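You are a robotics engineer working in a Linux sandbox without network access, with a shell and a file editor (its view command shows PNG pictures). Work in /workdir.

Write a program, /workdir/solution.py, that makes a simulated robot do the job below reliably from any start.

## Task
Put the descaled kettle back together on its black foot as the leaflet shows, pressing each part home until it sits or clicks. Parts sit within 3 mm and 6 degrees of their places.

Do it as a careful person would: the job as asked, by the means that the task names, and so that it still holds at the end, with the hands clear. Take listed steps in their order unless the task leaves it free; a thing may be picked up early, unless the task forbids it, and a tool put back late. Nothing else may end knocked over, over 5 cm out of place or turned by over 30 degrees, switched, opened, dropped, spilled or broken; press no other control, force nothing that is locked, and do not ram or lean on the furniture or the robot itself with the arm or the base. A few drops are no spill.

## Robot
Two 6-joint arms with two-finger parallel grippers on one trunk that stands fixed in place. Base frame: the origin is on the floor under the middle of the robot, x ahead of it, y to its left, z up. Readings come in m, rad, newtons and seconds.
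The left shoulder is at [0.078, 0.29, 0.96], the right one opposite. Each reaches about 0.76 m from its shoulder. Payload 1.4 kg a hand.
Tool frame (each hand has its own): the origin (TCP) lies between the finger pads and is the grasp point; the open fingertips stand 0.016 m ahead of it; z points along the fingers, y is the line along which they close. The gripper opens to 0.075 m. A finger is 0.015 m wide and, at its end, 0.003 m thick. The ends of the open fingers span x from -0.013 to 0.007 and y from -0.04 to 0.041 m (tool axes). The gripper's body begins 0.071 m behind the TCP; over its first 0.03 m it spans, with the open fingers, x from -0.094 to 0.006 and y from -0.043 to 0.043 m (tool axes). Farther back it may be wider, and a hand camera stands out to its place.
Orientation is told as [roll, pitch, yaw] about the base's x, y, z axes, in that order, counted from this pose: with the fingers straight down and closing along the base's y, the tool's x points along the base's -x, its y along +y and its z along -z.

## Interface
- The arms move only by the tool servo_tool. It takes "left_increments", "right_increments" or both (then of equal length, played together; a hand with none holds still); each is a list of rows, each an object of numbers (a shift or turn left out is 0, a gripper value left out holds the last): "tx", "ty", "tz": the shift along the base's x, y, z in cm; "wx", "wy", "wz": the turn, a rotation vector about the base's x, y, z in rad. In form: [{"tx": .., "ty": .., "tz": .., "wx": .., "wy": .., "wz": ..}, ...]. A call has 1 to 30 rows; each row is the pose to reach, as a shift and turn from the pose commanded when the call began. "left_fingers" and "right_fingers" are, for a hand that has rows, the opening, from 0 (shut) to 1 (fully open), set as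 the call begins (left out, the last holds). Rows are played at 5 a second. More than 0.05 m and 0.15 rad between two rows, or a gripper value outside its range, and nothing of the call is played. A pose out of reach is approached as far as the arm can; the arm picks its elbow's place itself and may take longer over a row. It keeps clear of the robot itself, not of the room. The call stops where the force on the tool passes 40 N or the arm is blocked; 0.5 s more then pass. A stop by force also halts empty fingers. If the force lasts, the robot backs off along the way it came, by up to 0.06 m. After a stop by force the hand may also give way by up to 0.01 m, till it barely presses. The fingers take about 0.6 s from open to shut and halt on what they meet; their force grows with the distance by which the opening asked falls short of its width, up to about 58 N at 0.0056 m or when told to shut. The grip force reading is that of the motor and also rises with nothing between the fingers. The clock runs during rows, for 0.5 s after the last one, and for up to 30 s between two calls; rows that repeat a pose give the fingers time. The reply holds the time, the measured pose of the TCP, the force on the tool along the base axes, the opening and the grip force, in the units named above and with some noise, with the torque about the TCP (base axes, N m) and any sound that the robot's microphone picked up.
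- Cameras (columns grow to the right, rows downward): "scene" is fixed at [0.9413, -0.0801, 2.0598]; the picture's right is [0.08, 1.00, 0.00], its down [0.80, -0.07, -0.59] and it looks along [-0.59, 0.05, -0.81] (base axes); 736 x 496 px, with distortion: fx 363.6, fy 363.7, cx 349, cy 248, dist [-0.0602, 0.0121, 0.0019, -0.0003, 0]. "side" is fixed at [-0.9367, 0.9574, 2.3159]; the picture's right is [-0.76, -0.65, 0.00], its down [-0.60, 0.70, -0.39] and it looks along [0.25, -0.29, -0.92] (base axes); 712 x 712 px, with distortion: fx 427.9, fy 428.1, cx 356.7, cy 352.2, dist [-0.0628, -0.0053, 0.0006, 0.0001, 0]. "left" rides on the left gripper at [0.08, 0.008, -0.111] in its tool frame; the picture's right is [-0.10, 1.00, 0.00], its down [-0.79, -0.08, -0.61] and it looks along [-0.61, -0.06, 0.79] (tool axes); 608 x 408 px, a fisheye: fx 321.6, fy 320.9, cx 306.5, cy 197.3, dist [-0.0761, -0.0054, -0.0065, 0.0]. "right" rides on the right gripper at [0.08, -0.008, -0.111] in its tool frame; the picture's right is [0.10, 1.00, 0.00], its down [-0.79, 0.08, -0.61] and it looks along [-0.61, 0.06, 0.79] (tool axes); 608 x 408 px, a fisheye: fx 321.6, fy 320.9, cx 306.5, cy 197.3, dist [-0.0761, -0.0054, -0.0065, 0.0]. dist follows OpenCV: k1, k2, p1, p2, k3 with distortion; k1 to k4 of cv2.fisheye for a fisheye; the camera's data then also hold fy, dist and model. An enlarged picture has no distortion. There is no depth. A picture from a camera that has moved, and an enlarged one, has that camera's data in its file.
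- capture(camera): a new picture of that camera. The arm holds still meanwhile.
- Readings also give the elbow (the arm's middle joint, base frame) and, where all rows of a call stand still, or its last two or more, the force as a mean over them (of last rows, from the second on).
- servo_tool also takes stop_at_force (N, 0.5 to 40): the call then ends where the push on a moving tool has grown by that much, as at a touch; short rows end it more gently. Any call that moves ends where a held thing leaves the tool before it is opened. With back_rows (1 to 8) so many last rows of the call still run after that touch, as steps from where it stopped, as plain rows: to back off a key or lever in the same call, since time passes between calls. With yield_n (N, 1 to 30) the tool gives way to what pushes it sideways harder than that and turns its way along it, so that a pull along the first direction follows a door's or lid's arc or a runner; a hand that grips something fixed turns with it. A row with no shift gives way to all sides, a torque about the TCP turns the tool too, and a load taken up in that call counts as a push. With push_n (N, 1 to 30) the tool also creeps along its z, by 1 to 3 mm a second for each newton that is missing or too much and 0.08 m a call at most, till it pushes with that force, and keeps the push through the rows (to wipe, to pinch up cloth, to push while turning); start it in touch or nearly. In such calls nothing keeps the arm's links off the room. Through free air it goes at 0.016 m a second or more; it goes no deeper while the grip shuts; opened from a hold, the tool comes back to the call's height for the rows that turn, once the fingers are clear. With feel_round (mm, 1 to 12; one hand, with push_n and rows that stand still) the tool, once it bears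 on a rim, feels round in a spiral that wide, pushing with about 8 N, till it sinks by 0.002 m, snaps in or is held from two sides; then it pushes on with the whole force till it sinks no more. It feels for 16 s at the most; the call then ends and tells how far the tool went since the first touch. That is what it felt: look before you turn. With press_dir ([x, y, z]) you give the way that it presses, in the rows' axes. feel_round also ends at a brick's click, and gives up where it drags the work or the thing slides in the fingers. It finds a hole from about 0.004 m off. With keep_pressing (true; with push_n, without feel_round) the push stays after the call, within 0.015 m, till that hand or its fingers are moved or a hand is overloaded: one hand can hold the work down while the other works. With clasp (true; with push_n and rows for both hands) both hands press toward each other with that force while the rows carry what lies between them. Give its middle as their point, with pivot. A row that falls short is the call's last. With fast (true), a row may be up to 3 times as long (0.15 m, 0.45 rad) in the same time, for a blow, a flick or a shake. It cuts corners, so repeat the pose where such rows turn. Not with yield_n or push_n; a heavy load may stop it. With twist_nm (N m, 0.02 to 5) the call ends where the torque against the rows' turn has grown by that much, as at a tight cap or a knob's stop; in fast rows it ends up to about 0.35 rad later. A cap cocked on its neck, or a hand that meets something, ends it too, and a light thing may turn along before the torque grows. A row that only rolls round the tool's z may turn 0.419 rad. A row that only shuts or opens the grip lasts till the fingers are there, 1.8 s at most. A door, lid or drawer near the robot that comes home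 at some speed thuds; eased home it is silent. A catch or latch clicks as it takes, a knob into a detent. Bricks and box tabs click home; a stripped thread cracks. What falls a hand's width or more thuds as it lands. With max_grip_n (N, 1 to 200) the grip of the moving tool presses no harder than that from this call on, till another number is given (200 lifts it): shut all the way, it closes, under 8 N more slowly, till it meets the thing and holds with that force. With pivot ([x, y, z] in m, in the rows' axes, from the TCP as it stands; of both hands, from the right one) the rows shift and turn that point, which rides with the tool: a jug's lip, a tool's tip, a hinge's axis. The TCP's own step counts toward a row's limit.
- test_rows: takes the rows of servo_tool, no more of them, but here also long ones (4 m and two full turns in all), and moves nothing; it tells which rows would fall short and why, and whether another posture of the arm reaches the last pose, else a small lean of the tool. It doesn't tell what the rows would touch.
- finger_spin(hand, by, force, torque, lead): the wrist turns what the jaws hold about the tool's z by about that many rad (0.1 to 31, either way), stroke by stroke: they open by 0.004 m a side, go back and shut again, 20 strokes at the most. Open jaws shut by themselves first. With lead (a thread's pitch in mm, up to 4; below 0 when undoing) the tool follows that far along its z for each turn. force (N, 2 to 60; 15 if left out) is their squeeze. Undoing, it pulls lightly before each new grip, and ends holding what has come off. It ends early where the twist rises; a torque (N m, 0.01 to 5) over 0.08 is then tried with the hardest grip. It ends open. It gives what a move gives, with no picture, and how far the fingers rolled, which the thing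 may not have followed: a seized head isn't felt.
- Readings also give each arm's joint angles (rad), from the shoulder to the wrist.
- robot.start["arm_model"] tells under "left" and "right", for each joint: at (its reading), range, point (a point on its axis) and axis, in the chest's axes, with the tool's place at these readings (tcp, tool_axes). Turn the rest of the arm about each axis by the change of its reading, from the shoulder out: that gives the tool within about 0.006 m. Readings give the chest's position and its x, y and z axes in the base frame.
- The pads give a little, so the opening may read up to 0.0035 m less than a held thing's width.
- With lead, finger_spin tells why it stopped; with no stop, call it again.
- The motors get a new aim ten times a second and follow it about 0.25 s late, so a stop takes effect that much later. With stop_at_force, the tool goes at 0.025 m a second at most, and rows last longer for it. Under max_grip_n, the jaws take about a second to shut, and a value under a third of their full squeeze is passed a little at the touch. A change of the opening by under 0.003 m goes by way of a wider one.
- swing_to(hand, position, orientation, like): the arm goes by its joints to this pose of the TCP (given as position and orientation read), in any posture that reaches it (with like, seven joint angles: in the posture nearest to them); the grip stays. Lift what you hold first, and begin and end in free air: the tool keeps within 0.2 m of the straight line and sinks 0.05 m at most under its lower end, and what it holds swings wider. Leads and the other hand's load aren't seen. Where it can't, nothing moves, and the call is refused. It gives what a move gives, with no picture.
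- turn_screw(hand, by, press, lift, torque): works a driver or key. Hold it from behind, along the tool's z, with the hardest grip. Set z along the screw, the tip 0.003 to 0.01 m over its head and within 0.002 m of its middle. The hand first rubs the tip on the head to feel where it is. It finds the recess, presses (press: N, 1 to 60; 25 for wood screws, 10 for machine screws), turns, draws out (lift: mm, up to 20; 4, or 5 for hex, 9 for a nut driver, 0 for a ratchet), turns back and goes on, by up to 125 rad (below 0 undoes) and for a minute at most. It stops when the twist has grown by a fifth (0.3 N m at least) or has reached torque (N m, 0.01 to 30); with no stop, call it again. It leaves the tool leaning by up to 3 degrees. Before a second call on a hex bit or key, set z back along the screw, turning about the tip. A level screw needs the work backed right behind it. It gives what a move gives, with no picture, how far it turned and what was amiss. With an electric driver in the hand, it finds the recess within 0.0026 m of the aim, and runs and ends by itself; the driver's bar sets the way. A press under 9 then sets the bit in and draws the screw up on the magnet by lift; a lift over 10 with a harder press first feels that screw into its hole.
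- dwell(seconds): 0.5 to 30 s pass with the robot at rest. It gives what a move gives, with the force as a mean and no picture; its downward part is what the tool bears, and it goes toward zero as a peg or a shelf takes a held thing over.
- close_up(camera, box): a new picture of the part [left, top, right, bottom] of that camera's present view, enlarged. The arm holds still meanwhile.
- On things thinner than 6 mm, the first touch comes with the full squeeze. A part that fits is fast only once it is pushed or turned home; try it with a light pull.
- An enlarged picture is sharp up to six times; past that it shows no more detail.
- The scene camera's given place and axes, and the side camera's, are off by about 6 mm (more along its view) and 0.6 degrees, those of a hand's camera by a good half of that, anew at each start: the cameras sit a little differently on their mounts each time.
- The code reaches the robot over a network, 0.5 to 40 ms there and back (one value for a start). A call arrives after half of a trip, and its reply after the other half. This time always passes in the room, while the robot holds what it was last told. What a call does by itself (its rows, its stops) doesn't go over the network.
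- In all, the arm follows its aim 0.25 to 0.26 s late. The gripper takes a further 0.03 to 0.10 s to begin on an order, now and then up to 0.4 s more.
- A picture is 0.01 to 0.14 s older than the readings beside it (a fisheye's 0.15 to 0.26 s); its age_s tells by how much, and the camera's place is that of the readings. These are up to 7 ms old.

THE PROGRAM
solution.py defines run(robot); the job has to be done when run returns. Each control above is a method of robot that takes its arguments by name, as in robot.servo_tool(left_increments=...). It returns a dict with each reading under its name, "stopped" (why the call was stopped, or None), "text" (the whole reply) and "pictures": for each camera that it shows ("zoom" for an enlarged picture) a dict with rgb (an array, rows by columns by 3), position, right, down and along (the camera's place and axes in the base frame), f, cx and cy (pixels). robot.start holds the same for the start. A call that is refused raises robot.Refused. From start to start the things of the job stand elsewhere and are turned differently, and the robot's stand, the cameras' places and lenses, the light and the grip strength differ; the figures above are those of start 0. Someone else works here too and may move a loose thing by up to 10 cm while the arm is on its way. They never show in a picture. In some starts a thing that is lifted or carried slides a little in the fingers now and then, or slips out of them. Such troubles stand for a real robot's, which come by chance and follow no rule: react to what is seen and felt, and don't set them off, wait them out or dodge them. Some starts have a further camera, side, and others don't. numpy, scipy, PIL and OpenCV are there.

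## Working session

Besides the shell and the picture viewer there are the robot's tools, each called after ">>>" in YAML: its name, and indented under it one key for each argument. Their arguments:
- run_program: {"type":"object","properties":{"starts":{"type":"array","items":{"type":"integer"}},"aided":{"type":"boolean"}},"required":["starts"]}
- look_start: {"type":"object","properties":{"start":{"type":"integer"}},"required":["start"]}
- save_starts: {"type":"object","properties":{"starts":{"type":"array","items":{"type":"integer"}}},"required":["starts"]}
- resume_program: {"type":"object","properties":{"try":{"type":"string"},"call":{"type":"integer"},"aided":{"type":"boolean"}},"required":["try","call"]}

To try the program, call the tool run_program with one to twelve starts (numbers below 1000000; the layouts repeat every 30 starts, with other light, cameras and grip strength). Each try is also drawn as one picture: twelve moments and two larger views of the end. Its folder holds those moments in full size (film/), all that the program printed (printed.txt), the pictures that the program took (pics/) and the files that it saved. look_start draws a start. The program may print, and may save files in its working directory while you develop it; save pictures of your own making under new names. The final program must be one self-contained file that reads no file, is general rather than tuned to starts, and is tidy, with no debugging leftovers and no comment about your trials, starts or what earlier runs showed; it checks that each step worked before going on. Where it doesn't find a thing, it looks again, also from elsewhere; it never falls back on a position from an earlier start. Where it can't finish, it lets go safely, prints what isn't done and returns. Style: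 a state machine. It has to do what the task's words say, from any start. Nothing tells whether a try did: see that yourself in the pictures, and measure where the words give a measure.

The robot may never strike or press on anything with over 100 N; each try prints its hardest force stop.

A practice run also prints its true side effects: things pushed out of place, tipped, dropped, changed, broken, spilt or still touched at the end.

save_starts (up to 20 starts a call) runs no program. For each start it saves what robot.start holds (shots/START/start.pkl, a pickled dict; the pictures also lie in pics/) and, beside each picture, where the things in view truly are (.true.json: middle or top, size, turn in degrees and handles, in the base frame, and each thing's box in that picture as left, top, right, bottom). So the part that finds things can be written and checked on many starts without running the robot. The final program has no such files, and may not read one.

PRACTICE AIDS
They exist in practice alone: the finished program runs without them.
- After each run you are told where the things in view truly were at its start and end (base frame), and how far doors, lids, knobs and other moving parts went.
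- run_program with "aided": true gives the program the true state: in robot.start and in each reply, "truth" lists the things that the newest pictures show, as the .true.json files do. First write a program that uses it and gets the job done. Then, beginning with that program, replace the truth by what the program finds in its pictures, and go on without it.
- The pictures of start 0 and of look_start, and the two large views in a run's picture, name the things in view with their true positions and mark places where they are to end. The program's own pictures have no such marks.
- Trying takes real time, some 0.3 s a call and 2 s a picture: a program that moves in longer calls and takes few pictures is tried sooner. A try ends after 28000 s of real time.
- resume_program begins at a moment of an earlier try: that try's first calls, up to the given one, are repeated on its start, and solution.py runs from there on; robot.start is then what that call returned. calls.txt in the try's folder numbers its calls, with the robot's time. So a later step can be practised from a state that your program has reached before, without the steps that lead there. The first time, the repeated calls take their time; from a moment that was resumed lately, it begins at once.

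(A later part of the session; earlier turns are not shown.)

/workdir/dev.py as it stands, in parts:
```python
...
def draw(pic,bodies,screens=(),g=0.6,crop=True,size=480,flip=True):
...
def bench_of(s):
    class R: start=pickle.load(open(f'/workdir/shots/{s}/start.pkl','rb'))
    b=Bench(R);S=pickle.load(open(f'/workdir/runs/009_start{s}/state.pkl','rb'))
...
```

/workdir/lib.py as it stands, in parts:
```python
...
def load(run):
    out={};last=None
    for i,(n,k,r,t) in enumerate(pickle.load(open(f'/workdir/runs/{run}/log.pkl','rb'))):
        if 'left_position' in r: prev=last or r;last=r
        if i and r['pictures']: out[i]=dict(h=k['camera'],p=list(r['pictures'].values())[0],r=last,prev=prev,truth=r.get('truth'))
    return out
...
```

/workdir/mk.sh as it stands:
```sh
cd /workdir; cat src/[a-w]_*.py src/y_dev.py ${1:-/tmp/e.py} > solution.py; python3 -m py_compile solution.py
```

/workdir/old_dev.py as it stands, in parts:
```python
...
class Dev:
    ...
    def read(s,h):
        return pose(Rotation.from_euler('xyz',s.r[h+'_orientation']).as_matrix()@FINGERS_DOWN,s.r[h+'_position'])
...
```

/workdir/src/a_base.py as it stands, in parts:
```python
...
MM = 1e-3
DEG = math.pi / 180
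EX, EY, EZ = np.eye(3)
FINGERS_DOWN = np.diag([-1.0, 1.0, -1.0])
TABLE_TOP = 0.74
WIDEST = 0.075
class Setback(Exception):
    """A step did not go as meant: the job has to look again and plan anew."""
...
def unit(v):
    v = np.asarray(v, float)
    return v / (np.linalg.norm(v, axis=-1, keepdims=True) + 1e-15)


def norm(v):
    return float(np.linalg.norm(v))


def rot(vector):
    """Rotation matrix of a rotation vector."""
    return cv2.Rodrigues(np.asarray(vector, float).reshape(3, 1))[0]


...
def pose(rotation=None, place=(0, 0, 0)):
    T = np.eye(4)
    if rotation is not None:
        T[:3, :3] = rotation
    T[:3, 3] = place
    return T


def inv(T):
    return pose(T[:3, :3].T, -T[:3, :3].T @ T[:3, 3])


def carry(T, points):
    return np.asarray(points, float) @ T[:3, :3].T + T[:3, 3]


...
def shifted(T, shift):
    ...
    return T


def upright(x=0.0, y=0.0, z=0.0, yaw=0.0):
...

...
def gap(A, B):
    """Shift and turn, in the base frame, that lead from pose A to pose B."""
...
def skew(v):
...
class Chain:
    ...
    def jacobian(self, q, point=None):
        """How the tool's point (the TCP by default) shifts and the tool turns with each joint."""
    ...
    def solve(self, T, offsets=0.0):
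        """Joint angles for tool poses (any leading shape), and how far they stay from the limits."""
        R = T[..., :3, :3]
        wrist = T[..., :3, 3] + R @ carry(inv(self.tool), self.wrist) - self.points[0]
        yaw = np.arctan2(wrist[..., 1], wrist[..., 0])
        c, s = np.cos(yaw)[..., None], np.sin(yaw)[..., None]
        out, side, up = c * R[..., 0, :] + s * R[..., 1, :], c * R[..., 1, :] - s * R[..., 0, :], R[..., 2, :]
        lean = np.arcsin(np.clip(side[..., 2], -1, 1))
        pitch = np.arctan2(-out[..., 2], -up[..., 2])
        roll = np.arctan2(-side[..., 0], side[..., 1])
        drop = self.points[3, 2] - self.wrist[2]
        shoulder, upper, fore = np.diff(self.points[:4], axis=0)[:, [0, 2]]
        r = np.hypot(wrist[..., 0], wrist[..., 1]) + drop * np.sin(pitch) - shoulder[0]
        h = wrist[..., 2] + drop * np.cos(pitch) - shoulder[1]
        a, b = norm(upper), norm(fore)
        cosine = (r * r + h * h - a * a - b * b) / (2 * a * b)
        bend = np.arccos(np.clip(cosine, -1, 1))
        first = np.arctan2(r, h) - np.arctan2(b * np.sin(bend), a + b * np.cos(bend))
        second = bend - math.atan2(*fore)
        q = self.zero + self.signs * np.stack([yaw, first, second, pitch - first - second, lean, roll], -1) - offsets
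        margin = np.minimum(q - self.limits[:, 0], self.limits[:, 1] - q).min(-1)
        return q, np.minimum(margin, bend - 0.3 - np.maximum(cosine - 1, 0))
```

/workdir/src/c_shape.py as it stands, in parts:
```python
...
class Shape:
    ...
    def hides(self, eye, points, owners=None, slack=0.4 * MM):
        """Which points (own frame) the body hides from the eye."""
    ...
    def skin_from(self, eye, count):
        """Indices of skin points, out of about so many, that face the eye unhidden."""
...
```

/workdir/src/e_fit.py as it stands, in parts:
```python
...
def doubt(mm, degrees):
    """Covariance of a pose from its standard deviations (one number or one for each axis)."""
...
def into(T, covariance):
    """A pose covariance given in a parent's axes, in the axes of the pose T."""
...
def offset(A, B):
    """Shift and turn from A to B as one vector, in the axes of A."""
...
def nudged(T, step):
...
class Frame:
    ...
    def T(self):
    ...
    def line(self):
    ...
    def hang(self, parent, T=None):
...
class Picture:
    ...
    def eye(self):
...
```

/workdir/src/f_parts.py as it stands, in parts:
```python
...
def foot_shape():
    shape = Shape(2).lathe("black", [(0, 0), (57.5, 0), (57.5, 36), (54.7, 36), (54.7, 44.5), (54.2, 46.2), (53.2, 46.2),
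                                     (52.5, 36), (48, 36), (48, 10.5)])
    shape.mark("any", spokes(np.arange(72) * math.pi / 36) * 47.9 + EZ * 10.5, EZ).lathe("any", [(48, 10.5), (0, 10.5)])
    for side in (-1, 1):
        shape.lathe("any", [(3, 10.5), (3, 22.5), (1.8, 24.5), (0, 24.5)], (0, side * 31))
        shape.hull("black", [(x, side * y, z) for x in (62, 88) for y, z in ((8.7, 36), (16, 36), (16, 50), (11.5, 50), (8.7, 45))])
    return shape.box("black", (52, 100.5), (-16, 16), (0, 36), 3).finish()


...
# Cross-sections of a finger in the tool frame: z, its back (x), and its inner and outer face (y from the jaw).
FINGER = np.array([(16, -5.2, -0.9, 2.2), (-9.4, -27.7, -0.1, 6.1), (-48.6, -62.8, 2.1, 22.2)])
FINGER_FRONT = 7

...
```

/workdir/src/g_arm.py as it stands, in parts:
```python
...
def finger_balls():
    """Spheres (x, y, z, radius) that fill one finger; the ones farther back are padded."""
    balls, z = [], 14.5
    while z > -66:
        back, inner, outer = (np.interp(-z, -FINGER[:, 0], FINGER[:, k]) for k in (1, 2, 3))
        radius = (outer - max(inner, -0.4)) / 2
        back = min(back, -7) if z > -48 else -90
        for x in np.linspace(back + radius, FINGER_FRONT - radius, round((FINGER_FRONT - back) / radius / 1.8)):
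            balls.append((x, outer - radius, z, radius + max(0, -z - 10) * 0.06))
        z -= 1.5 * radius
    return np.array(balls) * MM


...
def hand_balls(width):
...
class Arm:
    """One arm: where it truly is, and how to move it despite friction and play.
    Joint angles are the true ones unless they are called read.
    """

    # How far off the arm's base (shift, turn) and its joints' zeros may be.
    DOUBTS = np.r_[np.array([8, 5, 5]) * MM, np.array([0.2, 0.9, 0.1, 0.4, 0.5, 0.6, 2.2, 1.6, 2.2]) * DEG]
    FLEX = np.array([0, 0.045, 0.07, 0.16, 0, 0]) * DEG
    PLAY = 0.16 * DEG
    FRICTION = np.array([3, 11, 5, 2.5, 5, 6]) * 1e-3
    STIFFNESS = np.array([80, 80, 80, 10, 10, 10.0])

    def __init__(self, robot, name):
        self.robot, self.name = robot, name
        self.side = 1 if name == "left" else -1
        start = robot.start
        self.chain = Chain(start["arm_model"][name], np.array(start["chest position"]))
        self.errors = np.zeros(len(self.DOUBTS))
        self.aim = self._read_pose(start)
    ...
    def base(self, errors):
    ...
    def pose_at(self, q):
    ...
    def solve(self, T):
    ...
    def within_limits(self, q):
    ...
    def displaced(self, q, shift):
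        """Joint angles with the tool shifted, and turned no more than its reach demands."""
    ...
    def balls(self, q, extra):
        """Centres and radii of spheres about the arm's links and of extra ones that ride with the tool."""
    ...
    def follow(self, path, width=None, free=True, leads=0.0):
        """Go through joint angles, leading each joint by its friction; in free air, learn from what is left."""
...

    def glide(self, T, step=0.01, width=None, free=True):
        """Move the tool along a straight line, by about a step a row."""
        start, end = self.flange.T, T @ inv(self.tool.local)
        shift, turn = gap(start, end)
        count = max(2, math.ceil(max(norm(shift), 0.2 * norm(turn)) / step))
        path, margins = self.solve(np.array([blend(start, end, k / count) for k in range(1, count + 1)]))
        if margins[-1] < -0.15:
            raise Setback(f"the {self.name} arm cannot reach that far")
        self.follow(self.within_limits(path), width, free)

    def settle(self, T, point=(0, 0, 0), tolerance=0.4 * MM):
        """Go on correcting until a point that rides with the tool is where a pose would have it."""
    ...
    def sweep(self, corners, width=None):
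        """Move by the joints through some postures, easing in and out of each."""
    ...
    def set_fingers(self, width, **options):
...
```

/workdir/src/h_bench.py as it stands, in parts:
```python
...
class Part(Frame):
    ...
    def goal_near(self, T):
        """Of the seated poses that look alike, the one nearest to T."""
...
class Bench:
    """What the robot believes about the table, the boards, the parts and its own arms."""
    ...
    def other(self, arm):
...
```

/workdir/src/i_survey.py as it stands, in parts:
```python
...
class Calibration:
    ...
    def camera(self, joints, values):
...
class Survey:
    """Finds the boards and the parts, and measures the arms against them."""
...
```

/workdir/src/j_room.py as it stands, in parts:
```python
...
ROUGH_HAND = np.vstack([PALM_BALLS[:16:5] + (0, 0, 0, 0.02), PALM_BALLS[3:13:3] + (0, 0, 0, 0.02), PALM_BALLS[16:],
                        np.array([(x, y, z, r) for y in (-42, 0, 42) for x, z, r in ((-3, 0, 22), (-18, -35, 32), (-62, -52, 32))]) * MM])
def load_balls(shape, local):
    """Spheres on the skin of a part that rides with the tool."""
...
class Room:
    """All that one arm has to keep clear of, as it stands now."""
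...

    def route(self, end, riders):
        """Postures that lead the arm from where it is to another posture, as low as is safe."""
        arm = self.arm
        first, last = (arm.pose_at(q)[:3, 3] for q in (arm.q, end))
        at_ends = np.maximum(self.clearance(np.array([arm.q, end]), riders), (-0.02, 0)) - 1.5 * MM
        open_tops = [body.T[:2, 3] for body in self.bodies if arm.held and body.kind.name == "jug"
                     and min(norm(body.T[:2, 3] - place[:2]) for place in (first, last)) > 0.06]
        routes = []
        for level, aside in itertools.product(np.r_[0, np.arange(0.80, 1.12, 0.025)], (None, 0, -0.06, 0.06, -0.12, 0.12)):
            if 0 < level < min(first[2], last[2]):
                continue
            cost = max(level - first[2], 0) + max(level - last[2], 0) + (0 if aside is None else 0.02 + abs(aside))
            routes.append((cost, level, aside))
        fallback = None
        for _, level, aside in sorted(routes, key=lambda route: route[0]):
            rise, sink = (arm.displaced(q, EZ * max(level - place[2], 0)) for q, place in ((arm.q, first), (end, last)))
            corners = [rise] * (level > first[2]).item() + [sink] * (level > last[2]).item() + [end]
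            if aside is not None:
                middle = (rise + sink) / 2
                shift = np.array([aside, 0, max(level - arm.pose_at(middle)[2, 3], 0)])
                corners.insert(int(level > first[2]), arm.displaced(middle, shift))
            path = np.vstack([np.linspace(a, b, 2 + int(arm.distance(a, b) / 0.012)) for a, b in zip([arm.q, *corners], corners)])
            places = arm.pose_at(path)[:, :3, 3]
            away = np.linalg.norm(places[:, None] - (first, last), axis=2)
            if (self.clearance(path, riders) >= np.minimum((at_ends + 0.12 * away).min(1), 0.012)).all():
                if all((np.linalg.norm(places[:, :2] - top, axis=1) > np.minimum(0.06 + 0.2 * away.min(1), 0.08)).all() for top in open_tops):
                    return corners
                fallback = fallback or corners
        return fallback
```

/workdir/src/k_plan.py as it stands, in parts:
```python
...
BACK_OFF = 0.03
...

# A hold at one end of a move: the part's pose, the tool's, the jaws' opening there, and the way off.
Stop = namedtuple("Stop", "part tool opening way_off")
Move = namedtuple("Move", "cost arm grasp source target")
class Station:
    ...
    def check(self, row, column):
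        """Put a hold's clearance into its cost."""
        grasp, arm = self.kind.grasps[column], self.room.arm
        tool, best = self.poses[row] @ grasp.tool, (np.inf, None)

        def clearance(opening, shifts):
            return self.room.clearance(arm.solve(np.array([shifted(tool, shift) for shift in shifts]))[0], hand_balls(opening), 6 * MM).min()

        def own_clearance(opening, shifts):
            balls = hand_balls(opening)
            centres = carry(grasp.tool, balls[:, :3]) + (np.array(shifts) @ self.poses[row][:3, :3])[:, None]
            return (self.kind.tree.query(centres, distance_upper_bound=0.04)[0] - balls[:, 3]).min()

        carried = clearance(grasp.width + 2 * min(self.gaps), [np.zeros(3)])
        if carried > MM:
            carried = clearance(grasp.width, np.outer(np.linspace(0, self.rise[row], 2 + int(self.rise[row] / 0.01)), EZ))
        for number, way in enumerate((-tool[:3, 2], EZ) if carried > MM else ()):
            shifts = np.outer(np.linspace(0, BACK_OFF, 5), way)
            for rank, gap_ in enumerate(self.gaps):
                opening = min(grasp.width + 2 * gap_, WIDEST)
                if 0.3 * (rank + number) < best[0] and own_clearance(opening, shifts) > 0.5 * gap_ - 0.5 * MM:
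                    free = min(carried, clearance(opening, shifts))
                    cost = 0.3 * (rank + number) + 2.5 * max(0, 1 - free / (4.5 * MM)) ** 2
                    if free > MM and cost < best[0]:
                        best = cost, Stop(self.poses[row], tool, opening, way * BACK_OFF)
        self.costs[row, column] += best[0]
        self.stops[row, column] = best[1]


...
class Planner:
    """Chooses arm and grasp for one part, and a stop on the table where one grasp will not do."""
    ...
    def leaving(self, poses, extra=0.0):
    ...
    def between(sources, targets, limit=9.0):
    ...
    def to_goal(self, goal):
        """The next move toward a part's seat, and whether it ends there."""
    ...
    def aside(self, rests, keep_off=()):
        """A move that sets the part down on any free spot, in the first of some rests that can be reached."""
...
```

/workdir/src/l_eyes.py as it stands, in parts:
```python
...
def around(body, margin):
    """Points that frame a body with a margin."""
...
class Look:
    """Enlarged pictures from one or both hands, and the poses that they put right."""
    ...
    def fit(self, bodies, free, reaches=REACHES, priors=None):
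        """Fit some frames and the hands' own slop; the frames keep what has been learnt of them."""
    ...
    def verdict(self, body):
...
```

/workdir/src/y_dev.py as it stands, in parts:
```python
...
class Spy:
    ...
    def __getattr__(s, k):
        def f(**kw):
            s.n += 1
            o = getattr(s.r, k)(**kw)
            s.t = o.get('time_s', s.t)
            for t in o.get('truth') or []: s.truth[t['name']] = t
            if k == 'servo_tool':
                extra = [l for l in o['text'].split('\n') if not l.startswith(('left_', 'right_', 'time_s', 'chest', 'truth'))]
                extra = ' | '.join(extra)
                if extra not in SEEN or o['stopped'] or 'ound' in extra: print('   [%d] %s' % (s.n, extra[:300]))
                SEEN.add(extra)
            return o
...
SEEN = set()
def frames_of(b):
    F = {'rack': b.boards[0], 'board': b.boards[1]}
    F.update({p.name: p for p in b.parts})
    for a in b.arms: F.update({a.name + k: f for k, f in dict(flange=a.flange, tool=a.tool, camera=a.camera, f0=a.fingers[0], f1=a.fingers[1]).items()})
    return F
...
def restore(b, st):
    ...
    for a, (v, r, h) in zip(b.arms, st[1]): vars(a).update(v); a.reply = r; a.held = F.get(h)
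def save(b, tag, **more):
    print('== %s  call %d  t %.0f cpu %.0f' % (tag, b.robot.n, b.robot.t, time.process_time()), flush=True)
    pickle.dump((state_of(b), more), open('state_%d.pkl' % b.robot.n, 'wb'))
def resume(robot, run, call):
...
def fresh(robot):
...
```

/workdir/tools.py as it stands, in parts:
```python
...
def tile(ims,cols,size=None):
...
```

View /tmp/a.png

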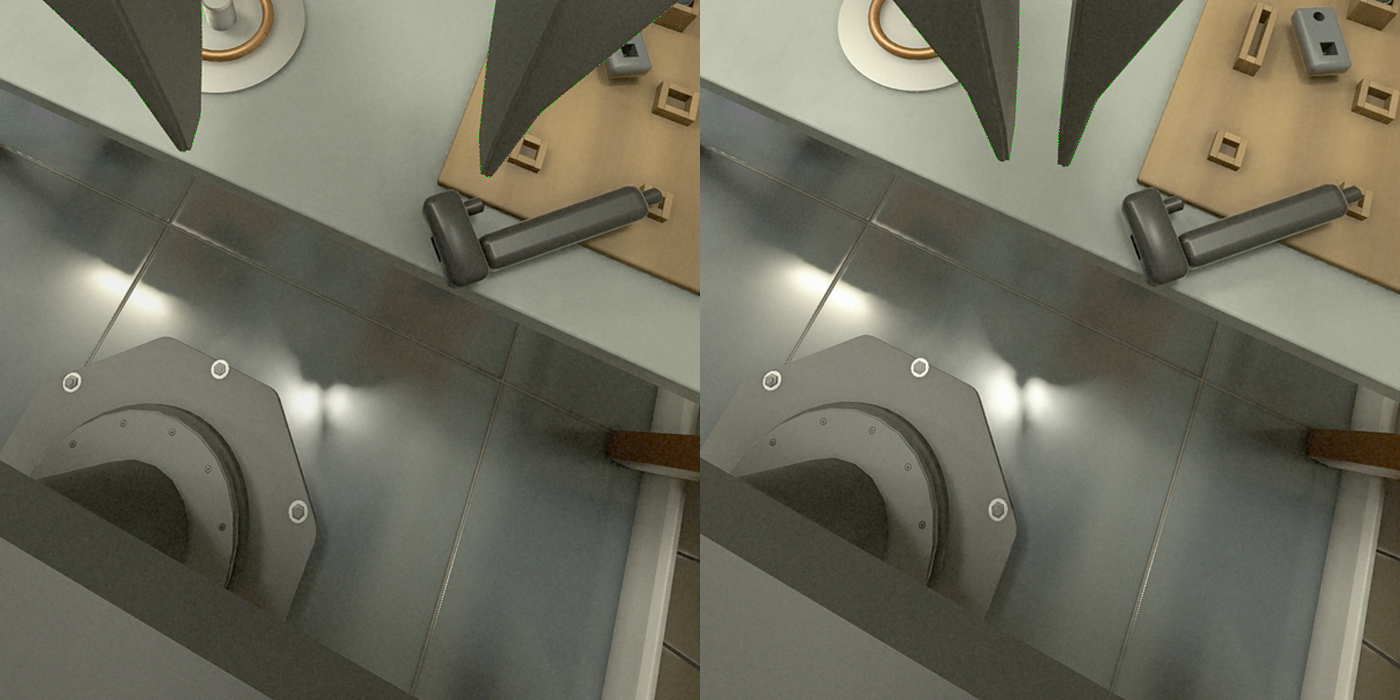

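```bash
cd /workdir && python3 - <<'E'
p='/workdir/src/f_parts.py';s=open(p).read()
s=s.replace("FINGER = np.array([(16, -5.2, -0.9, 2.2), (-9.4, -27.7, -0.1, 6.1), (-48.6, -62.8, 2.1, 22.2)])\nFINGER_FRONT = 7","FINGER = np.array([(16, -6.4, 0, 3), (-11.4, -30.4, 0.4, 7.8), (-48.6, -63.8, 2.1, 23.3)])\nFINGER_FRONT = 6")
open(p,'w').write(s)
p='/workdir/src/g_arm.py';s=open(p).read()
s=s.replace("(outer - max(inner, -0.4)) / 2","(outer - inner) / 2").replace("np.array([80, 80, 80, 10, 10, 10.0])","np.array([65, 65, 65, 22, 9, 9.0])")
s=s.replace('''    def glide(self, T, step=0.01, width=None, free=True):
        """Move the tool along a straight line, by about a step a row."""
        start''','''    def lead(self, force, point):
        """How far beyond their places the joints must aim for the tool to push with a force at a point."""
        return force @ self.chain.jacobian(self.q, carry(inv(self.base(self.errors)), point))[:3] / self.STIFFNESS

    def line_to(self, T, step=0.01):
        """Joint angles that take the tool along a straight line, by about a step a row."""
        start''')
s=s.replace('''        self.follow(self.within_limits(path), width, free)
''','''        return self.within_limits(path)

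    def glide(self, T, step=0.01, width=None, free=True):
        self.follow(self.line_to(T, step), width, free)
''')
open(p,'w').write(s)
p='/workdir/src/a_base.py';s=open(p).read()
s=s.replace("np.minimum(margin, bend - 0.3 - np.maximum(cosine - 1, 0))","np.minimum(margin, 0.7 * (bend - 0.35) - np.maximum(cosine - 1, 0))")
open(p,'w').write(s)
p='/workdir/src/k_plan.py';s=open(p).read()
s=s.replace('"part tool opening way_off")','"part tool opening way_off rise")').replace("Stop(self.poses[row], tool, opening, way * BACK_OFF)","Stop(self.poses[row], tool, opening, way * BACK_OFF, self.rise[row])")
s=s.replace("the jaws' opening there, and the way off.","the jaws' opening there, the empty\n# hand's way off, and the height that is free for the full hand.")
open(p,'w').write(s)
p='/workdir/src/y_dev.py';s=open(p).read()
s=s.replace("'chest', 'truth'))]","'chest', 'truth')) and 'allow a turn' not in l]")
open(p,'w').write(s)
E
cat >> src/l_eyes.py <<'E'


def vantages(bench, worker, postures, focus, bodies):
    """Postures in which the other hand sees some bodies from another side than the working one, best first."""
    helper = bench.other(worker)
    sight = unit(focus - worker.camera.T[:3, 3])
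    choices = []
    for azimuth, elevation in itertools.product(np.arange(0, 360, 20) * DEG, np.array([12, 28, 44, 60]) * DEG):
        way = rot(EZ * azimuth) @ rot(EY * elevation) @ EX
        level = rot(EZ * azimuth) @ rot(EY * (elevation - 66 * DEG)) @ FINGERS_DOWN
        settings = list(itertools.product((0.22, 0.27, 0.32, 0.38), np.array([0, -45, 45, -90, 90]) * DEG))
        tools = [pose(rot(way * roll) @ level, focus - way * distance) @ pose(None, -helper.camera.local[:3, 3]) for distance, roll in settings]
        joints, margins = helper.solve(np.array(tools))
        if margins.max() > 0.1:
            worth = norm(np.cross(way, sight)) * np.prod([0.1 + share_seen(body, focus - 0.3 * way, bench.lying + bodies + worker.hand) for body in bodies])
            choices += [(worth * (1 - 0.1 * abs(roll)) / math.sqrt(distance), q)
                        for (distance, roll), q, margin in zip(settings, joints, margins) if margin > 0.1]
    room = Room(bench, helper, bench.known, postures)
    for _, q in sorted(choices, key=lambda choice: -choice[0]):
        if room.clearance(q, ROUGH_HAND, 0.03) > 0.02:
            yield q


def share_seen(body, eye, screens):
    points = carry(body.T, body.shape.skin[body.shape.skin_from(carry(inv(body.T), eye), 150)])
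    hidden = [screen.shape.hides(carry(inv(screen.T), eye), carry(inv(screen.T), points)) for screen in screens
              if screen is not body and norm(screen.middle - body.middle) < 0.25]
    return 1 - np.any(hidden, axis=0).mean() if len(points) else 0.0
E
cat > src/m_skills.py <<'E'


# ------------------------------------------------------------------ skills

class Lost(Setback):
    """A part is not where it was believed to be."""

    def __init__(self, part):
        super().__init__(f"the {part.name} is not where it was thought to be")
        self.part = part


def travel(bench, arm, q, width=None):
    """Take an arm, with what it holds, to a posture by a free way."""
    riders = [hand_balls(arm.width if width is None else width)]
    if arm.held:
        riders += [load_balls(body.shape, inv(arm.tool.T) @ body.T) for body in bench.known if arm.tool in body.line()]
    corners = Room(bench, arm).route(q, np.vstack(riders))
    if corners is None:
        raise Setback(f"there is no free way for the {arm.name} arm")
    arm.sweep(corners, width)


def park(bench, arm):
    if norm(arm.q - arm.parked) > 0.15:
        travel(bench, arm, arm.parked)


class Handling:
    """One part's move by one arm: take it up, then set it down or fit it."""

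    SEEN = 0.3
    GRIP = 30

    def __init__(self, bench, part, move):
        self.bench, self.part, self.move, self.arm = bench, part, move, move.arm
        self.watchers = [self.arm]

    def _go(self, T, width=None):
        travel(self.bench, self.arm, self.arm.within_limits(self.arm.solve(T)[0]), width)

    def _tool_for(self, T):
        return T @ inv(self.part.local)

    def _see_loose(self, spread_mm):
        part = self.part
        look = Look(self.bench, [self.arm], around(part, 0.012))
        part.covariance = into(part.T, doubt((spread_mm, spread_mm, 0.7), (1.5, 1.5, 1.5 * spread_mm)))
        before = part.T
        look.fit([part], [part], Look.REACHES)
        print('  loose', look.n, '%.2f' % look.verdict(part), gap(before, part.T)[0] / MM, gap(before, part.T)[1] / DEG, 'slop', self.arm.tool.local[:3, 3] / MM)

    def _see_held(self):
        part = self.part
        look = Look(self.bench, [self.arm], around(part, 0.012))
        before = part.local
        look.fit([part], [part])
        print('  held', look.n, '%.2f' % look.verdict(part), gap(before, part.local)[0] / MM, gap(before, part.local)[1] / DEG)

    def _grip_doubt(self, mm, degrees):
        """Covariance of the held part for a slide in the plane of the pads and a turn about the pinch."""
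        back = inv(self.part.local)
        A = np.kron(np.eye(2), back[:3, :3])
        A[:3, 3:] = skew(carry(back, (0, 0, 0.007))) @ back[:3, :3]
        return A @ doubt(np.array([1, 0.3, 1]) * mm, np.array([0.5, 1, 0.5]) * degrees) @ A.T

    def take(self):
        arm, part, stop = self.arm, self.part, self.move.source
        hold = inv(part.T) @ stop.tool
        park(self.bench, self.bench.other(arm))
        self._go(shifted(stop.tool, stop.way_off), stop.opening)
        self._see_loose(2.5)
        arm.settle(shifted(part.T @ hold, 0.6 * stop.way_off), tolerance=MM)
        arm.settle(part.T @ hold, tolerance=0.8 * MM)
        self._see_loose(1)
        arm.settle(part.T @ hold, tolerance=0.8 * MM)
        arm.set_fingers(0.0, max_grip_n=self.GRIP)
        arm.set_fingers(None)
        print('  grip %.1f of %.1f' % (arm.width / MM, self.move.grasp.width / MM), arm.reply[arm.name + '_grasp_force'])
        part.parent, arm.held = arm.tool, part
        part.local = nudged(np.eye(4), offset(arm.tool.T, part.local @ hold) * (1, 0, 1, 0, 1, 0)) @ inv(hold)
        part.covariance = self._grip_doubt(1, 2.5)
        arm.glide(shifted(arm.tool.T, EZ * stop.rise))
        self._see_held()

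    def let_go(self):
        arm, stop = self.arm, self.move.target
        self.part.hang(None)
        arm.held = None
        arm.set_fingers(stop.opening)
        arm.glide(shifted(arm.tool.T, stop.way_off))

    def set_down(self):
        arm, part, stop = self.arm, self.part, self.move.target
        target = stop.tool @ inv(self.move.source.tool) @ self.first
        self._go(shifted(self._tool_for(target), EZ * stop.rise))
        arm.settle(shifted(self._tool_for(target), EZ * 5 * MM), tolerance=1.5 * MM)
        arm.glide(shifted(self._tool_for(target), -EZ * MM), 3 * MM, free=False)
        self.let_go()
        self._see_loose(2.5)

    def bring(self):
        arm, part, stop = self.arm, self.part, self.move.target
        goal = part.goal_near(stop.tool @ part.local)
        self._go(shifted(self._tool_for(goal), EZ * (part.kind.entry + 0.012)))
        postures = arm.solve(np.array([arm.tool.T, stop.tool, shifted(stop.tool, stop.way_off)]))[0]
        helper = self.bench.other(arm)
        for q in itertools.islice(vantages(self.bench, arm, postures, part.T[:3, 3], [part, part.host]), 3):
            travel(self.bench, helper, q, WIDEST)
            self.watchers.append(helper)
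            break
        for host in part.host.line():
            host.covariance = doubt((2, 2, 0.3), (0.1, 0.1, 1.5)) if host.parent is None else doubt(0.4, 0.5)
        self._see_fit()

    def miss(self):
        """Shift and turn from the part's seat to where it is."""
        return gap(self.part.goal_near(self.part.T), self.part.T)

    def _see_fit(self, loose=1.0):
        part, hosts = self.part, self.part.host.line()
        look = Look(self.bench, self.watchers, np.vstack([around(part, 0.008), around(part.host, 0.005)]))
        part.covariance = part.covariance + (self._grip_doubt(0.3 * loose, 0.7 * loose) if self.arm.held else doubt(loose, loose))
        hosts[-1].covariance = hosts[-1].covariance + doubt((0.3 * loose, 0.3 * loose, 0), (0, 0, 0.3 * loose))
        look.fit([part] + hosts, [part] + hosts)
        print('  fit', look.n, '%.2f %.2f' % (look.verdict(part), look.verdict(part.host)), self.miss()[0] / MM, self.miss()[1] / DEG, 'slop', self.arm.tool.local[:3, 3] / MM, 'F', self.arm.force[2])

    def line_up(self):
        arm, part = self.arm, self.part
        for _ in range(4):
            arm.settle(shifted(self._tool_for(part.goal_near(part.T)), EZ * (part.kind.entry + 4 * MM)), part.local[:3, 3])
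            self._see_fit()
            shift, turn = self.miss()
            if norm(shift[:2]) < 0.6 * MM and norm(turn) < 1.2 * DEG:
                break

    def lower(self, height, force):
        arm, part = self.arm, self.part
        path = arm.line_to(shifted(self._tool_for(part.goal_near(part.T)), EZ * height), 2.5 * MM)
        lead = arm.lead(-EZ * force, part.T[:3, 3])
        arm.follow(path, free=False, leads=lead)
        self._see_fit(2)
E
cat > /tmp/e.py <<'E'

def mv(m):
    if not m: return 'NONE'
    t=lambda s:'%.0f/%.0f'%(math.acos(np.clip(-s.tool[2,2],-1,1))/DEG,(s.opening-m.grasp.width)*500)
    return '%s%.1f[%s %s] pinch %s pad %s'%(m.arm.name[0],m.cost,t(m.source),t(m.target),m.grasp.point/MM,carry(inv(m.grasp.tool),m.grasp.point)/MM)
def H(b,p,m):
    print(p.name,mv(m));h=Handling(b,p,m);h.first=p.T;return h
def run(robot):
    b=fresh(robot);Survey(b).run();save(b,'survey');P={p.name:p for p in b.parts}
    site=upright(.39,-.03,TABLE_TOP,75*DEG)
    p=P['heating plate'];h=H(b,p,Planner(b,p).aside(p.kind.usual_rests,[carry(site,b.foot.shape.skin)]));h.take();h.set_down();save(b,'plate')
    p=b.foot;pl=Planner(b,p);h=H(b,p,pl.between(pl.sources,pl.leaving([site])));h.take();h.set_down();save(b,'foot')
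    p=P['control block'];h=H(b,p,Planner(b,p).to_goal(p.goal)[0]);h.take();h.bring();h.line_up()
    for z,f in ((.008,0),(0,0),(0,3),(0,8),(0,15),(0,0)): print(z,f);h.lower(z,f)
    h.let_go();h._see_fit();p.hang(p.host);p.seated=True;save(b,'block')
E
sh mk.sh
```

```text
(no output)
```

>>> run_program:
  starts: [0]
  aided: true

```text
start 0: the program crashed; ended at 186 s after 111 calls; force stops 0; side effects: jugkettle control is still touched; picture: runs/011_start0/film.png
truly, at the start (base frame, m): kettle foot middle [0.555, -0.026, 0.765], turned 176.0 degrees; control block middle [0.483, -0.515, 0.747], turned -151.0 degrees; heating plate middle [0.398, -0.021, 0.753], turned -92.0 degrees; seal ring middle [0.426, 0.431, 0.756], turned -108.0 degrees; limescale filter middle [0.4, -0.543, 0.744], turned 139.0 degrees; steam pipe middle [0.538, -0.215, 0.783], turned -90.0 degrees; water gauge middle [0.518, -0.275, 0.796], turned -90.0 degrees; thermostat middle [0.342, -0.428, 0.749], turned 129.0 degrees; thermostat middle [0.532, -0.415, 0.757], turned 121.0 degrees; steel jug middle [0.467, 0.225, 0.81], turned 32.0 degrees; kettle handle middle [0.357, -0.234, 0.761], turned -138.0 degrees; switch block middle [0.472, -0.249, 0.758], turned -153.0 degrees; pilot lens middle [0.586, -0.173, 0.749], turned 149.0 degrees; rocker cap middle [0.568, -0.458, 0.748], turned -52.0 degrees; dished lid middle [0.613, -0.326, 0.763], turned -177.0 degrees; lid knob middle [0.524, -0.129, 0.75], turned -39.0 degrees
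truly, at the end (base frame, m): kettle foot middle [0.394, -0.005, 0.765], turned 76.0 degrees; control block middle [0.481, -0.512, 0.759], turned -152.0 degrees; heating plate middle [0.556, 0.348, 0.761], turned -80.0 degrees; seal ring middle [0.426, 0.431, 0.756], turned -108.0 degrees; limescale filter middle [0.4, -0.543, 0.744], turned 139.0 degrees; steam pipe middle [0.538, -0.215, 0.783], turned -90.0 degrees; water gauge middle [0.518, -0.275, 0.796], turned -90.0 degrees; thermostat middle [0.342, -0.428, 0.749], turned 129.0 degrees; thermostat middle [0.532, -0.415, 0.757], turned 121.0 degrees; steel jug middle [0.467, 0.225, 0.81], turned 32.0 degrees; kettle handle middle [0.357, -0.234, 0.761], turned -138.0 degrees; switch block middle [0.472, -0.249, 0.758], turned -153.0 degrees; rocker cap middle [0.568, -0.458, 0.748], turned -52.0 degrees; dished lid middle [0.613, -0.326, 0.763], turned -177.0 degrees; lid knob middle [0.524, -0.129, 0.75], turned -39.0 degrees; teakettle parts board middle [0.513, -0.315, 0.762], turned -90.0 degrees
   [1] 
== survey  call 53  t 84 cpu 15
heating plate l0.6[20/7 20/4] pinch [ 0.  0. 18.] pad [-1.  0.  7.]
  loose 55 0.79 [0.28 0.38 0.03] [0.17 0.09 0.  ] slop [ 0.03 -0.17  0.13]
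  loose 60 0.75 [0.25 0.26 0.18] [ 0.05 -0.12 -0.  ] slop [ 0.31 -0.8   0.76]
  grip 17.3 of 18.0 26.2
  held 67 0.69 [-1.09  0.02  0.21] [ 0.22 -0.04 -0.07]
  loose 74 0.80 [-0.2  -0.35  0.14] [-0.07 -0.02 -0.  ] slop [0.22 0.13 0.6 ]
== plate  call 74  t 125 cpu 16
foot l1.0[35/7 35/4] pinch [ -0.  -52.7  31. ] pad [-1.  0.  9.]
  loose 76 0.58 [-0.44  1.24  0.03] [ 0.43  0.1  -0.73] slop [-0.06 -0.43  0.23]
  loose 81 0.54 [-0.15 -0.26  0.2 ] [-0.04  0.28 -0.75] slop [0.3  0.59 0.92]
  grip 9.9 of 9.5 28.5
  held 87 0.55 [-1.3  -0.22  0.24] [-0.07 -0.56 -0.55]
  loose 94 0.55 [ 0.64 -0.42  0.24] [-0.34 -0.02  0.28] slop [ 0.7  -0.29  0.84]
== foot  call 94  t 158 cpu 17
control block r2.1[1/7 0/4] pinch [0. 0. 8.] pad [ 0.  0. 11.]
  loose 97 0.83 [-2.   -0.89 -0.2 ] [ 0.09 -0.87  0.26] slop [-0.06  0.76 -0.93]
  loose 102 0.85 [-0.2  -0.03 -0.08] [-0.03 -0.18  0.07] slop [-0.15  0.43 -0.38]
  grip 29.4 of 30.0 27.0
  held 111 0.79 [ 0.67  0.04 -0.01] [ 0.24  0.08 -0.12]
Traceback (most recent call last):
  File "solution.py", line 2239, in run
    p=P['control block'];h=H(b,p,Planner(b,p).to_goal(p.goal)[0]);h.take();h.bring();h.line_up()
                                                                           ~~~~~~~^^
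  File "solution.py", line 2133, in bring
    self._go(shifted(self._tool_for(goal), EZ * (part.kind.entry + 0.012)))
    ~~~~~~~~^^^^^^^^^^^^^^^^^^^^^^^^^^^^^^^^^^^^^^^^^^^^^^^^^^^^^^^^^^^^^^^
  File "solution.py", line 2068, in _go
    travel(self.bench, self.arm, self.arm.within_limits(self.arm.solve(T)[0]), width)
    ~~~~~~^^^^^^^^^^^^^^^^^^^^^^^^^^^^^^^^^^^^^^^^^^^^^^^^^^^^^^^^^^^^^^^^^^^^^^^^^^^
  File "solution.py", line 2048, in travel
    raise Setback(f"there is no free way for the {arm.name} arm")
<run_path>.Setback: there is no free way for the right arm
```

```bash
cd /workdir && python3 - <<'E'
s=open('/tmp/e.py').read()
open('/workdir/src/y_dev.py','a').write(s[:s.index('def run')]+'''
VERBOSE = [0]
_glide = Arm.glide
def glide(a, T, *x, **k):
    _glide(a, T, *x, **k)
    if VERBOSE[0]: print('    glide', gap(T, a.tool.T)[0] / MM, gap(T, a.tool.T)[1] / DEG, 'tip %.1f' % ((carry(a.tool.T, (0, 0, .016))[2] - TABLE_TOP) / MM), 'Fz', a.force[2], 'bias', (a.bias * 1e3).round(0), 'fr', (a.friction * 1e3).round(1))
Arm.glide = glide
''')
E
cat >> dev.py <<'E'
_src=open('/workdir/src/y_dev.py').read();exec(_src[_src.index('def frames_of'):_src.index('def save')])
_K={};_mk=make_kinds
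def make_kinds():
    if not _K: _K.update(_mk())
    return _K
def rundir(run): return glob.glob(f'/workdir/runs/{run}*')[0]
def bench_at(run,call=None,st=None):
    class R: start=pickle.load(open(rundir(run)+'/start.pkl','rb'))
    b=Bench(R);restore(b,st or pickle.load(open(rundir(run)+f'/state_{call}.pkl','rb'))[0]);b.P={p.name:p for p in b.parts};b.robot=None
    for a in b.arms: a.robot=None
    return b
def load_look(run,n,when='after'):
    D=pickle.load(open(rundir(run)+'/look_%04d.pkl'%n,'rb'));b=bench_at(run,st=D[when]);pics=[]
    for name,j,l in D['pics']:
        a=[a for a in b.arms if a.name==name][0];d=dict(rgb=cv2.imdecode(j,1),f=l['focal'][0],fy=l['focal'][1],cx=l['centre'][0],cy=l['centre'][1],model=l['model'],dist=l['dist'])
        pics.append(Picture(d,a.camera,a.white))
    b.truth=D['truth']
    return b,pics,[b.P.get(k,b.rack) for k in D['bodies']]
def show(run,ns,cols=4,size=450,when='after',crop=False,bare=False):
    ims=[]
    for n in ns:
        b,pics,bodies=load_look(run,n,when)
        for p in pics:
            im=draw(p,[] if bare else bodies,b.screens,size=size,crop=crop);cv2.putText(im,str(n),(4,16),0,.5,(0,0,255),2);ims.append(im)
    cv2.imwrite('/tmp/a.png',tile(ims,min(cols,len(ims)),(size,size)))
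E
cat > v.py <<'E'
exec(open('/workdir/dev.py').read())
show(sys.argv[1],[int(x) for x in sys.argv[2:] if '=' not in x],**{x.split('=')[0]:eval(x.split('=')[1]) for x in sys.argv[2:] if '=' in x})
E
python3 v.py 011 55 60 67 81 87 97 102 111
cat > /tmp/t.py <<'E'
exec(open('/workdir/dev.py').read())
b,_,_=load_look('011',111);a=b.arms[1];p=a.held;r=Room(b,a)
riders=np.vstack([hand_balls(a.width),load_balls(p.shape,p.local)])
print(a.q,r.clearance(a.q,riders))
for sp in p.kind.spins:
    q,m=a.solve(shifted(p.goal@sp@inv(p.local),EZ*.026));print(q,m,r.clearance(q,riders),[round(float(r.clearance(a.displaced(q,EZ*z),riders)*1e3),1) for z in np.arange(0,.08,.01)])
E
python3 /tmp/t.py
```

```text
[-0.53  1.13  0.97  1.06  1.58  0.54] 0.0054261670414267466
[0.63 0.85 1.39 0.9  1.57 0.89] 0.5628447830818443 0.004125950240666084 [4.1, 8.9, 13.2, 16.0, 16.0, 16.0, 16.0, 16.0]
[ 0.81  0.68  1.69  0.78  1.57 -2.07] -0.03191953972213435 0.004453464146611113 [4.5, 6.1, 14.3, 16.0, 16.0, 16.0, 16.0, 16.0]
```

View /tmp/a.png

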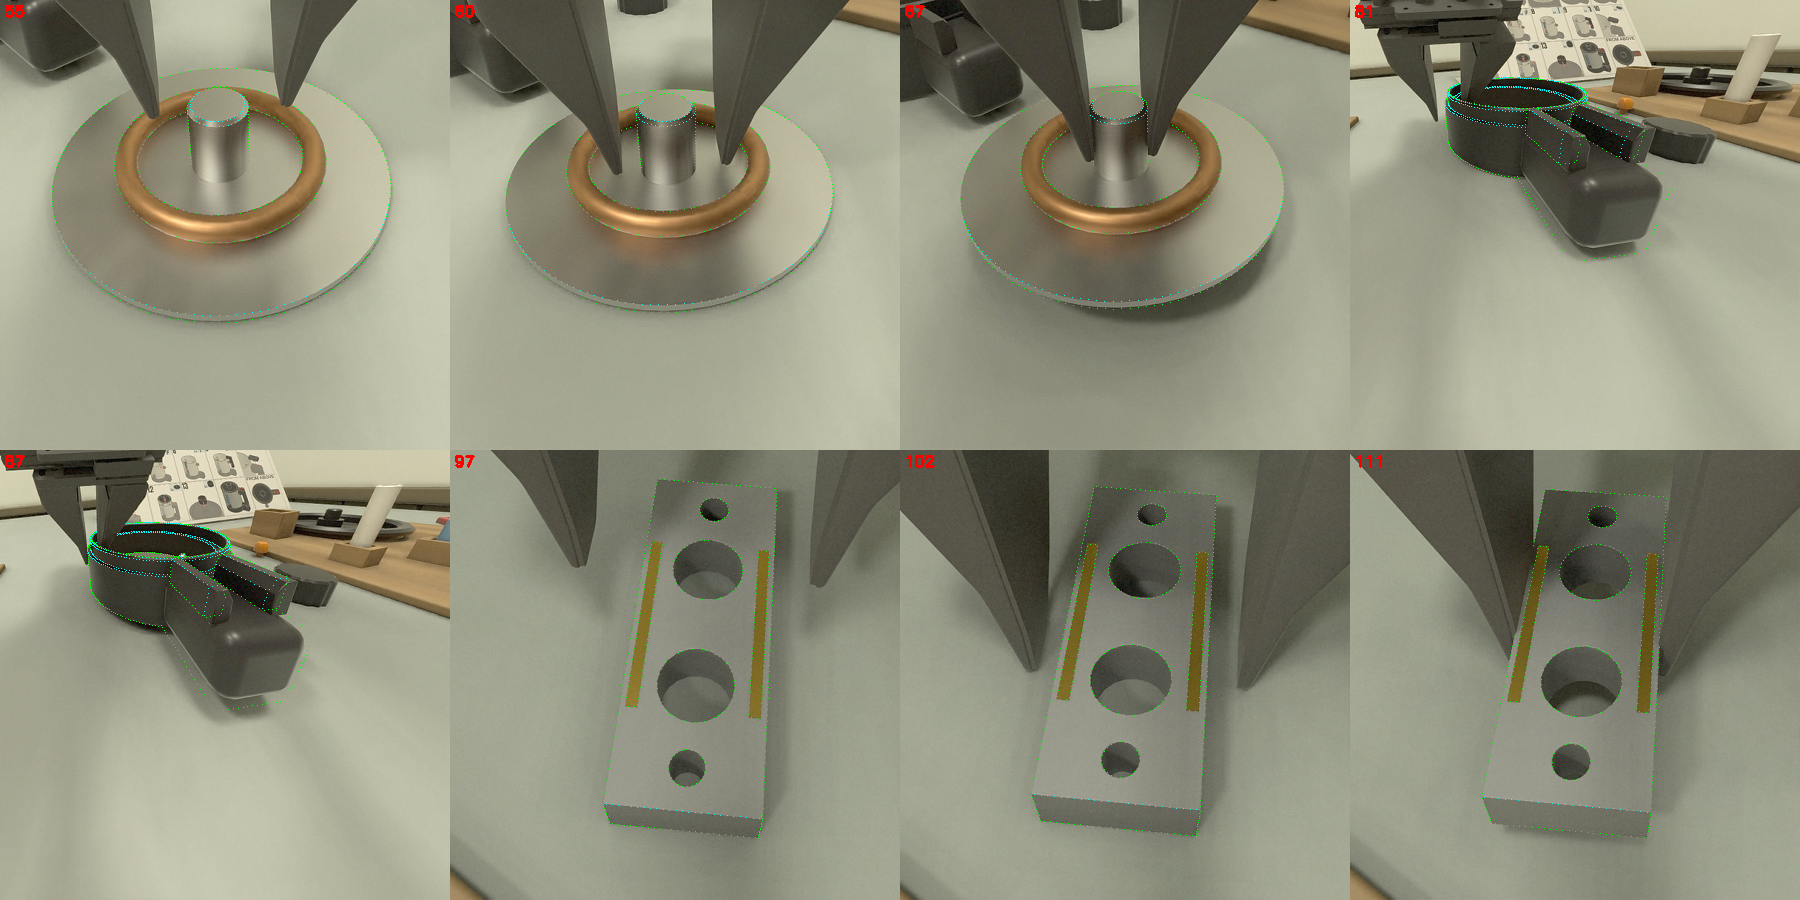

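```bash
cd /workdir && cat >> /tmp/t.py <<'E'
print([round(float(r.clearance(a.displaced(a.q,EZ*z),riders)*1e3),1) for z in np.arange(0,.2,.02)])
q,m=a.solve(shifted(p.goal@inv(p.local),EZ*.026))
for lev in (.87,.9):
  A=a.displaced(a.q,EZ*(lev-a.tool.T[2,3]));B=a.displaced(q,EZ*(lev-a.pose_at(q)[2,3]))
  print((r.clearance(np.linspace(A,B,20),riders)*1e3).round(0))
c,rr=a.balls(a.q,riders);d=np.linalg.norm(c[:,None]-r.centres,axis=-1)-rr[:,None]-r.radii;print(d[-8:,r.movers:].round(3))
print(r.route(q,riders))
E
python3 /tmp/t.py
```

```text
[-0.53  1.13  0.97  1.06  1.58  0.54] 0.0054261670414267466
[0.63 0.85 1.39 0.9  1.57 0.89] 0.5628447830818443 0.004125950240666084 [4.1, 8.9, 13.2, 16.0, 16.0, 16.0, 16.0, 16.0]
[ 0.81  0.68  1.69  0.78  1.57 -2.07] -0.03191953972213435 0.004453464146611113 [4.5, 6.1, 14.3, 16.0, 16.0, 16.0, 16.0, 16.0]
[5.4, 5.4, 5.4, 5.4, 5.4, 5.4, 10.8, 10.8, 16.0, 16.0]
[ 5. 16. 16. 16. 16. 16. 16. 14.  8.  8.  9. 16. 16. 16. 16. 16. 16. 16. 16. 16.]
[11. 16. 16. 16. 16. 16. 16. 16. 16. 16. 16. 16. 16. 16. 16. 16. 16. 16. 16. 16.]
[[0.28 0.24 0.23 0.24 0.28 0.57 0.56 0.55 0.11 0.05 0.01]
 [0.36 0.32 0.3  0.3  0.32 0.64 0.62 0.6  0.19 0.14 0.1 ]
 [0.44 0.4  0.37 0.37 0.38 0.7  0.68 0.67 0.27 0.22 0.19]
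 [0.47 0.44 0.42 0.42 0.43 0.73 0.71 0.7  0.29 0.25 0.22]
 [0.52 0.49 0.48 0.48 0.49 0.78 0.76 0.75 0.34 0.31 0.28]
 [0.57 0.55 0.54 0.54 0.56 0.82 0.81 0.8  0.39 0.36 0.34]
 [0.64 0.61 0.61 0.61 0.63 0.88 0.87 0.86 0.45 0.42 0.41]
 [0.59 0.58 0.59 0.61 0.64 0.84 0.83 0.83 0.39 0.38 0.38]]
None
```

```bash
cd /workdir && python3 - <<'E'
p='/workdir/src/j_room.py';s=open(p).read()
a=s.index("    def route(")
s=s[:a]+'''    def _ways(self, end, first, last):
        """Lists of postures from the arm's own to another, by ever higher and wider detours."""
        arm = self.arm
        levels = [0] + [level for level in np.arange(0.80, 1.12, 0.025) if level > min(first[2], last[2])]
        detours = [(max(level - first[2], 0) + max(level - last[2], 0) + (0 if aside is None else 0.02 + abs(aside)), level, aside)
                   for level in levels for aside in (None, 0, -0.06, 0.06, -0.12, 0.12)]
        for _, level, aside in sorted(detours, key=lambda detour: detour[0]):
            rise, sink = (arm.displaced(q, EZ * max(level - place[2], 0)) for q, place in ((arm.q, first), (end, last)))
            corners = [rise] if level > first[2] else []
            if aside is not None:
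                middle = (rise + sink) / 2
                corners.append(arm.displaced(middle, np.array([aside, 0, max(level - arm.pose_at(middle)[2, 3], 0)])))
            yield corners + ([sink] if level > last[2] else []) + [end]

    def route(self, end, riders):
        """Postures that lead the arm to another one: as low as is safe, and with no load over the open jug."""
        arm = self.arm
        first, last = (arm.pose_at(q)[:3, 3] for q in (arm.q, end))
        at_ends = np.clip(self.clearance(np.array([arm.q, end]), riders), (-0.02, -MM), 6 * MM) - 1.5 * MM
        open_tops = [body.T[:2, 3] for body in self.bodies if arm.held and body.kind.name == "jug"
                     and min(norm(body.T[:2, 3] - place[:2]) for place in (first, last)) > 0.06]
        best = (np.inf, None)
        for number, corners in enumerate(self._ways(end, first, last)):
            if best[0] <= 0.15 * MM * number:
                break
            path = np.vstack([np.linspace(a, b, 2 + int(arm.distance(a, b) / 0.012)) for a, b in zip([arm.q, *corners], corners)])
            places = arm.pose_at(path)[:, :2, 3]
            away = np.linalg.norm(places[:, None] - (first[:2], last[:2]), axis=2)
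            free = self.clearance(path, riders)
            if (free >= np.minimum((at_ends + 0.03 * away).min(1), 5 * MM)).all():
                lack = (np.minimum((at_ends + 0.15 * away).min(1), 0.013) - free).clip(0).max()
                over = sum((np.linalg.norm(places - top, axis=1) < np.minimum(0.06 + 0.2 * away.min(1), 0.08)).any() for top in open_tops)
                best = min(best, (lack + (0.15 * number + 6 * over) * MM, corners), key=lambda route: route[0])
        return best[1]
'''
open(p,'w').write(s)
p='/workdir/src/f_parts.py';s=open(p).read()
s=s.replace('(52, 100.5), (-16, 16), (0, 36), 3)','(52, 100.5), (-16, 16), (5, 36), 4)')
open(p,'w').write(s)
E
cat > /tmp/e.py <<'E'

def fitit(b,p,steps=((0,0),(0,3),(0,8),(0,15),(0,0))):
    h=H(b,p,Planner(b,p).to_goal(p.goal)[0]);h.take();h.bring();h.line_up()
    for z,f in steps: print(z,f,end='');h.lower(z,f)
    h.let_go();h._see_fit();p.hang(p.host);p.seated=True
    park(b,b.other(h.arm));save(b,p.name)
def run(robot):
    b,_=resume(robot,'011_start0',94);P={p.name:p for p in b.parts};VERBOSE[0]=1
    fitit(b,P['control block']);VERBOSE[0]=0
    fitit(b,P['first thermostat'])
E
sh mk.sh
```

```text
(no output)
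```

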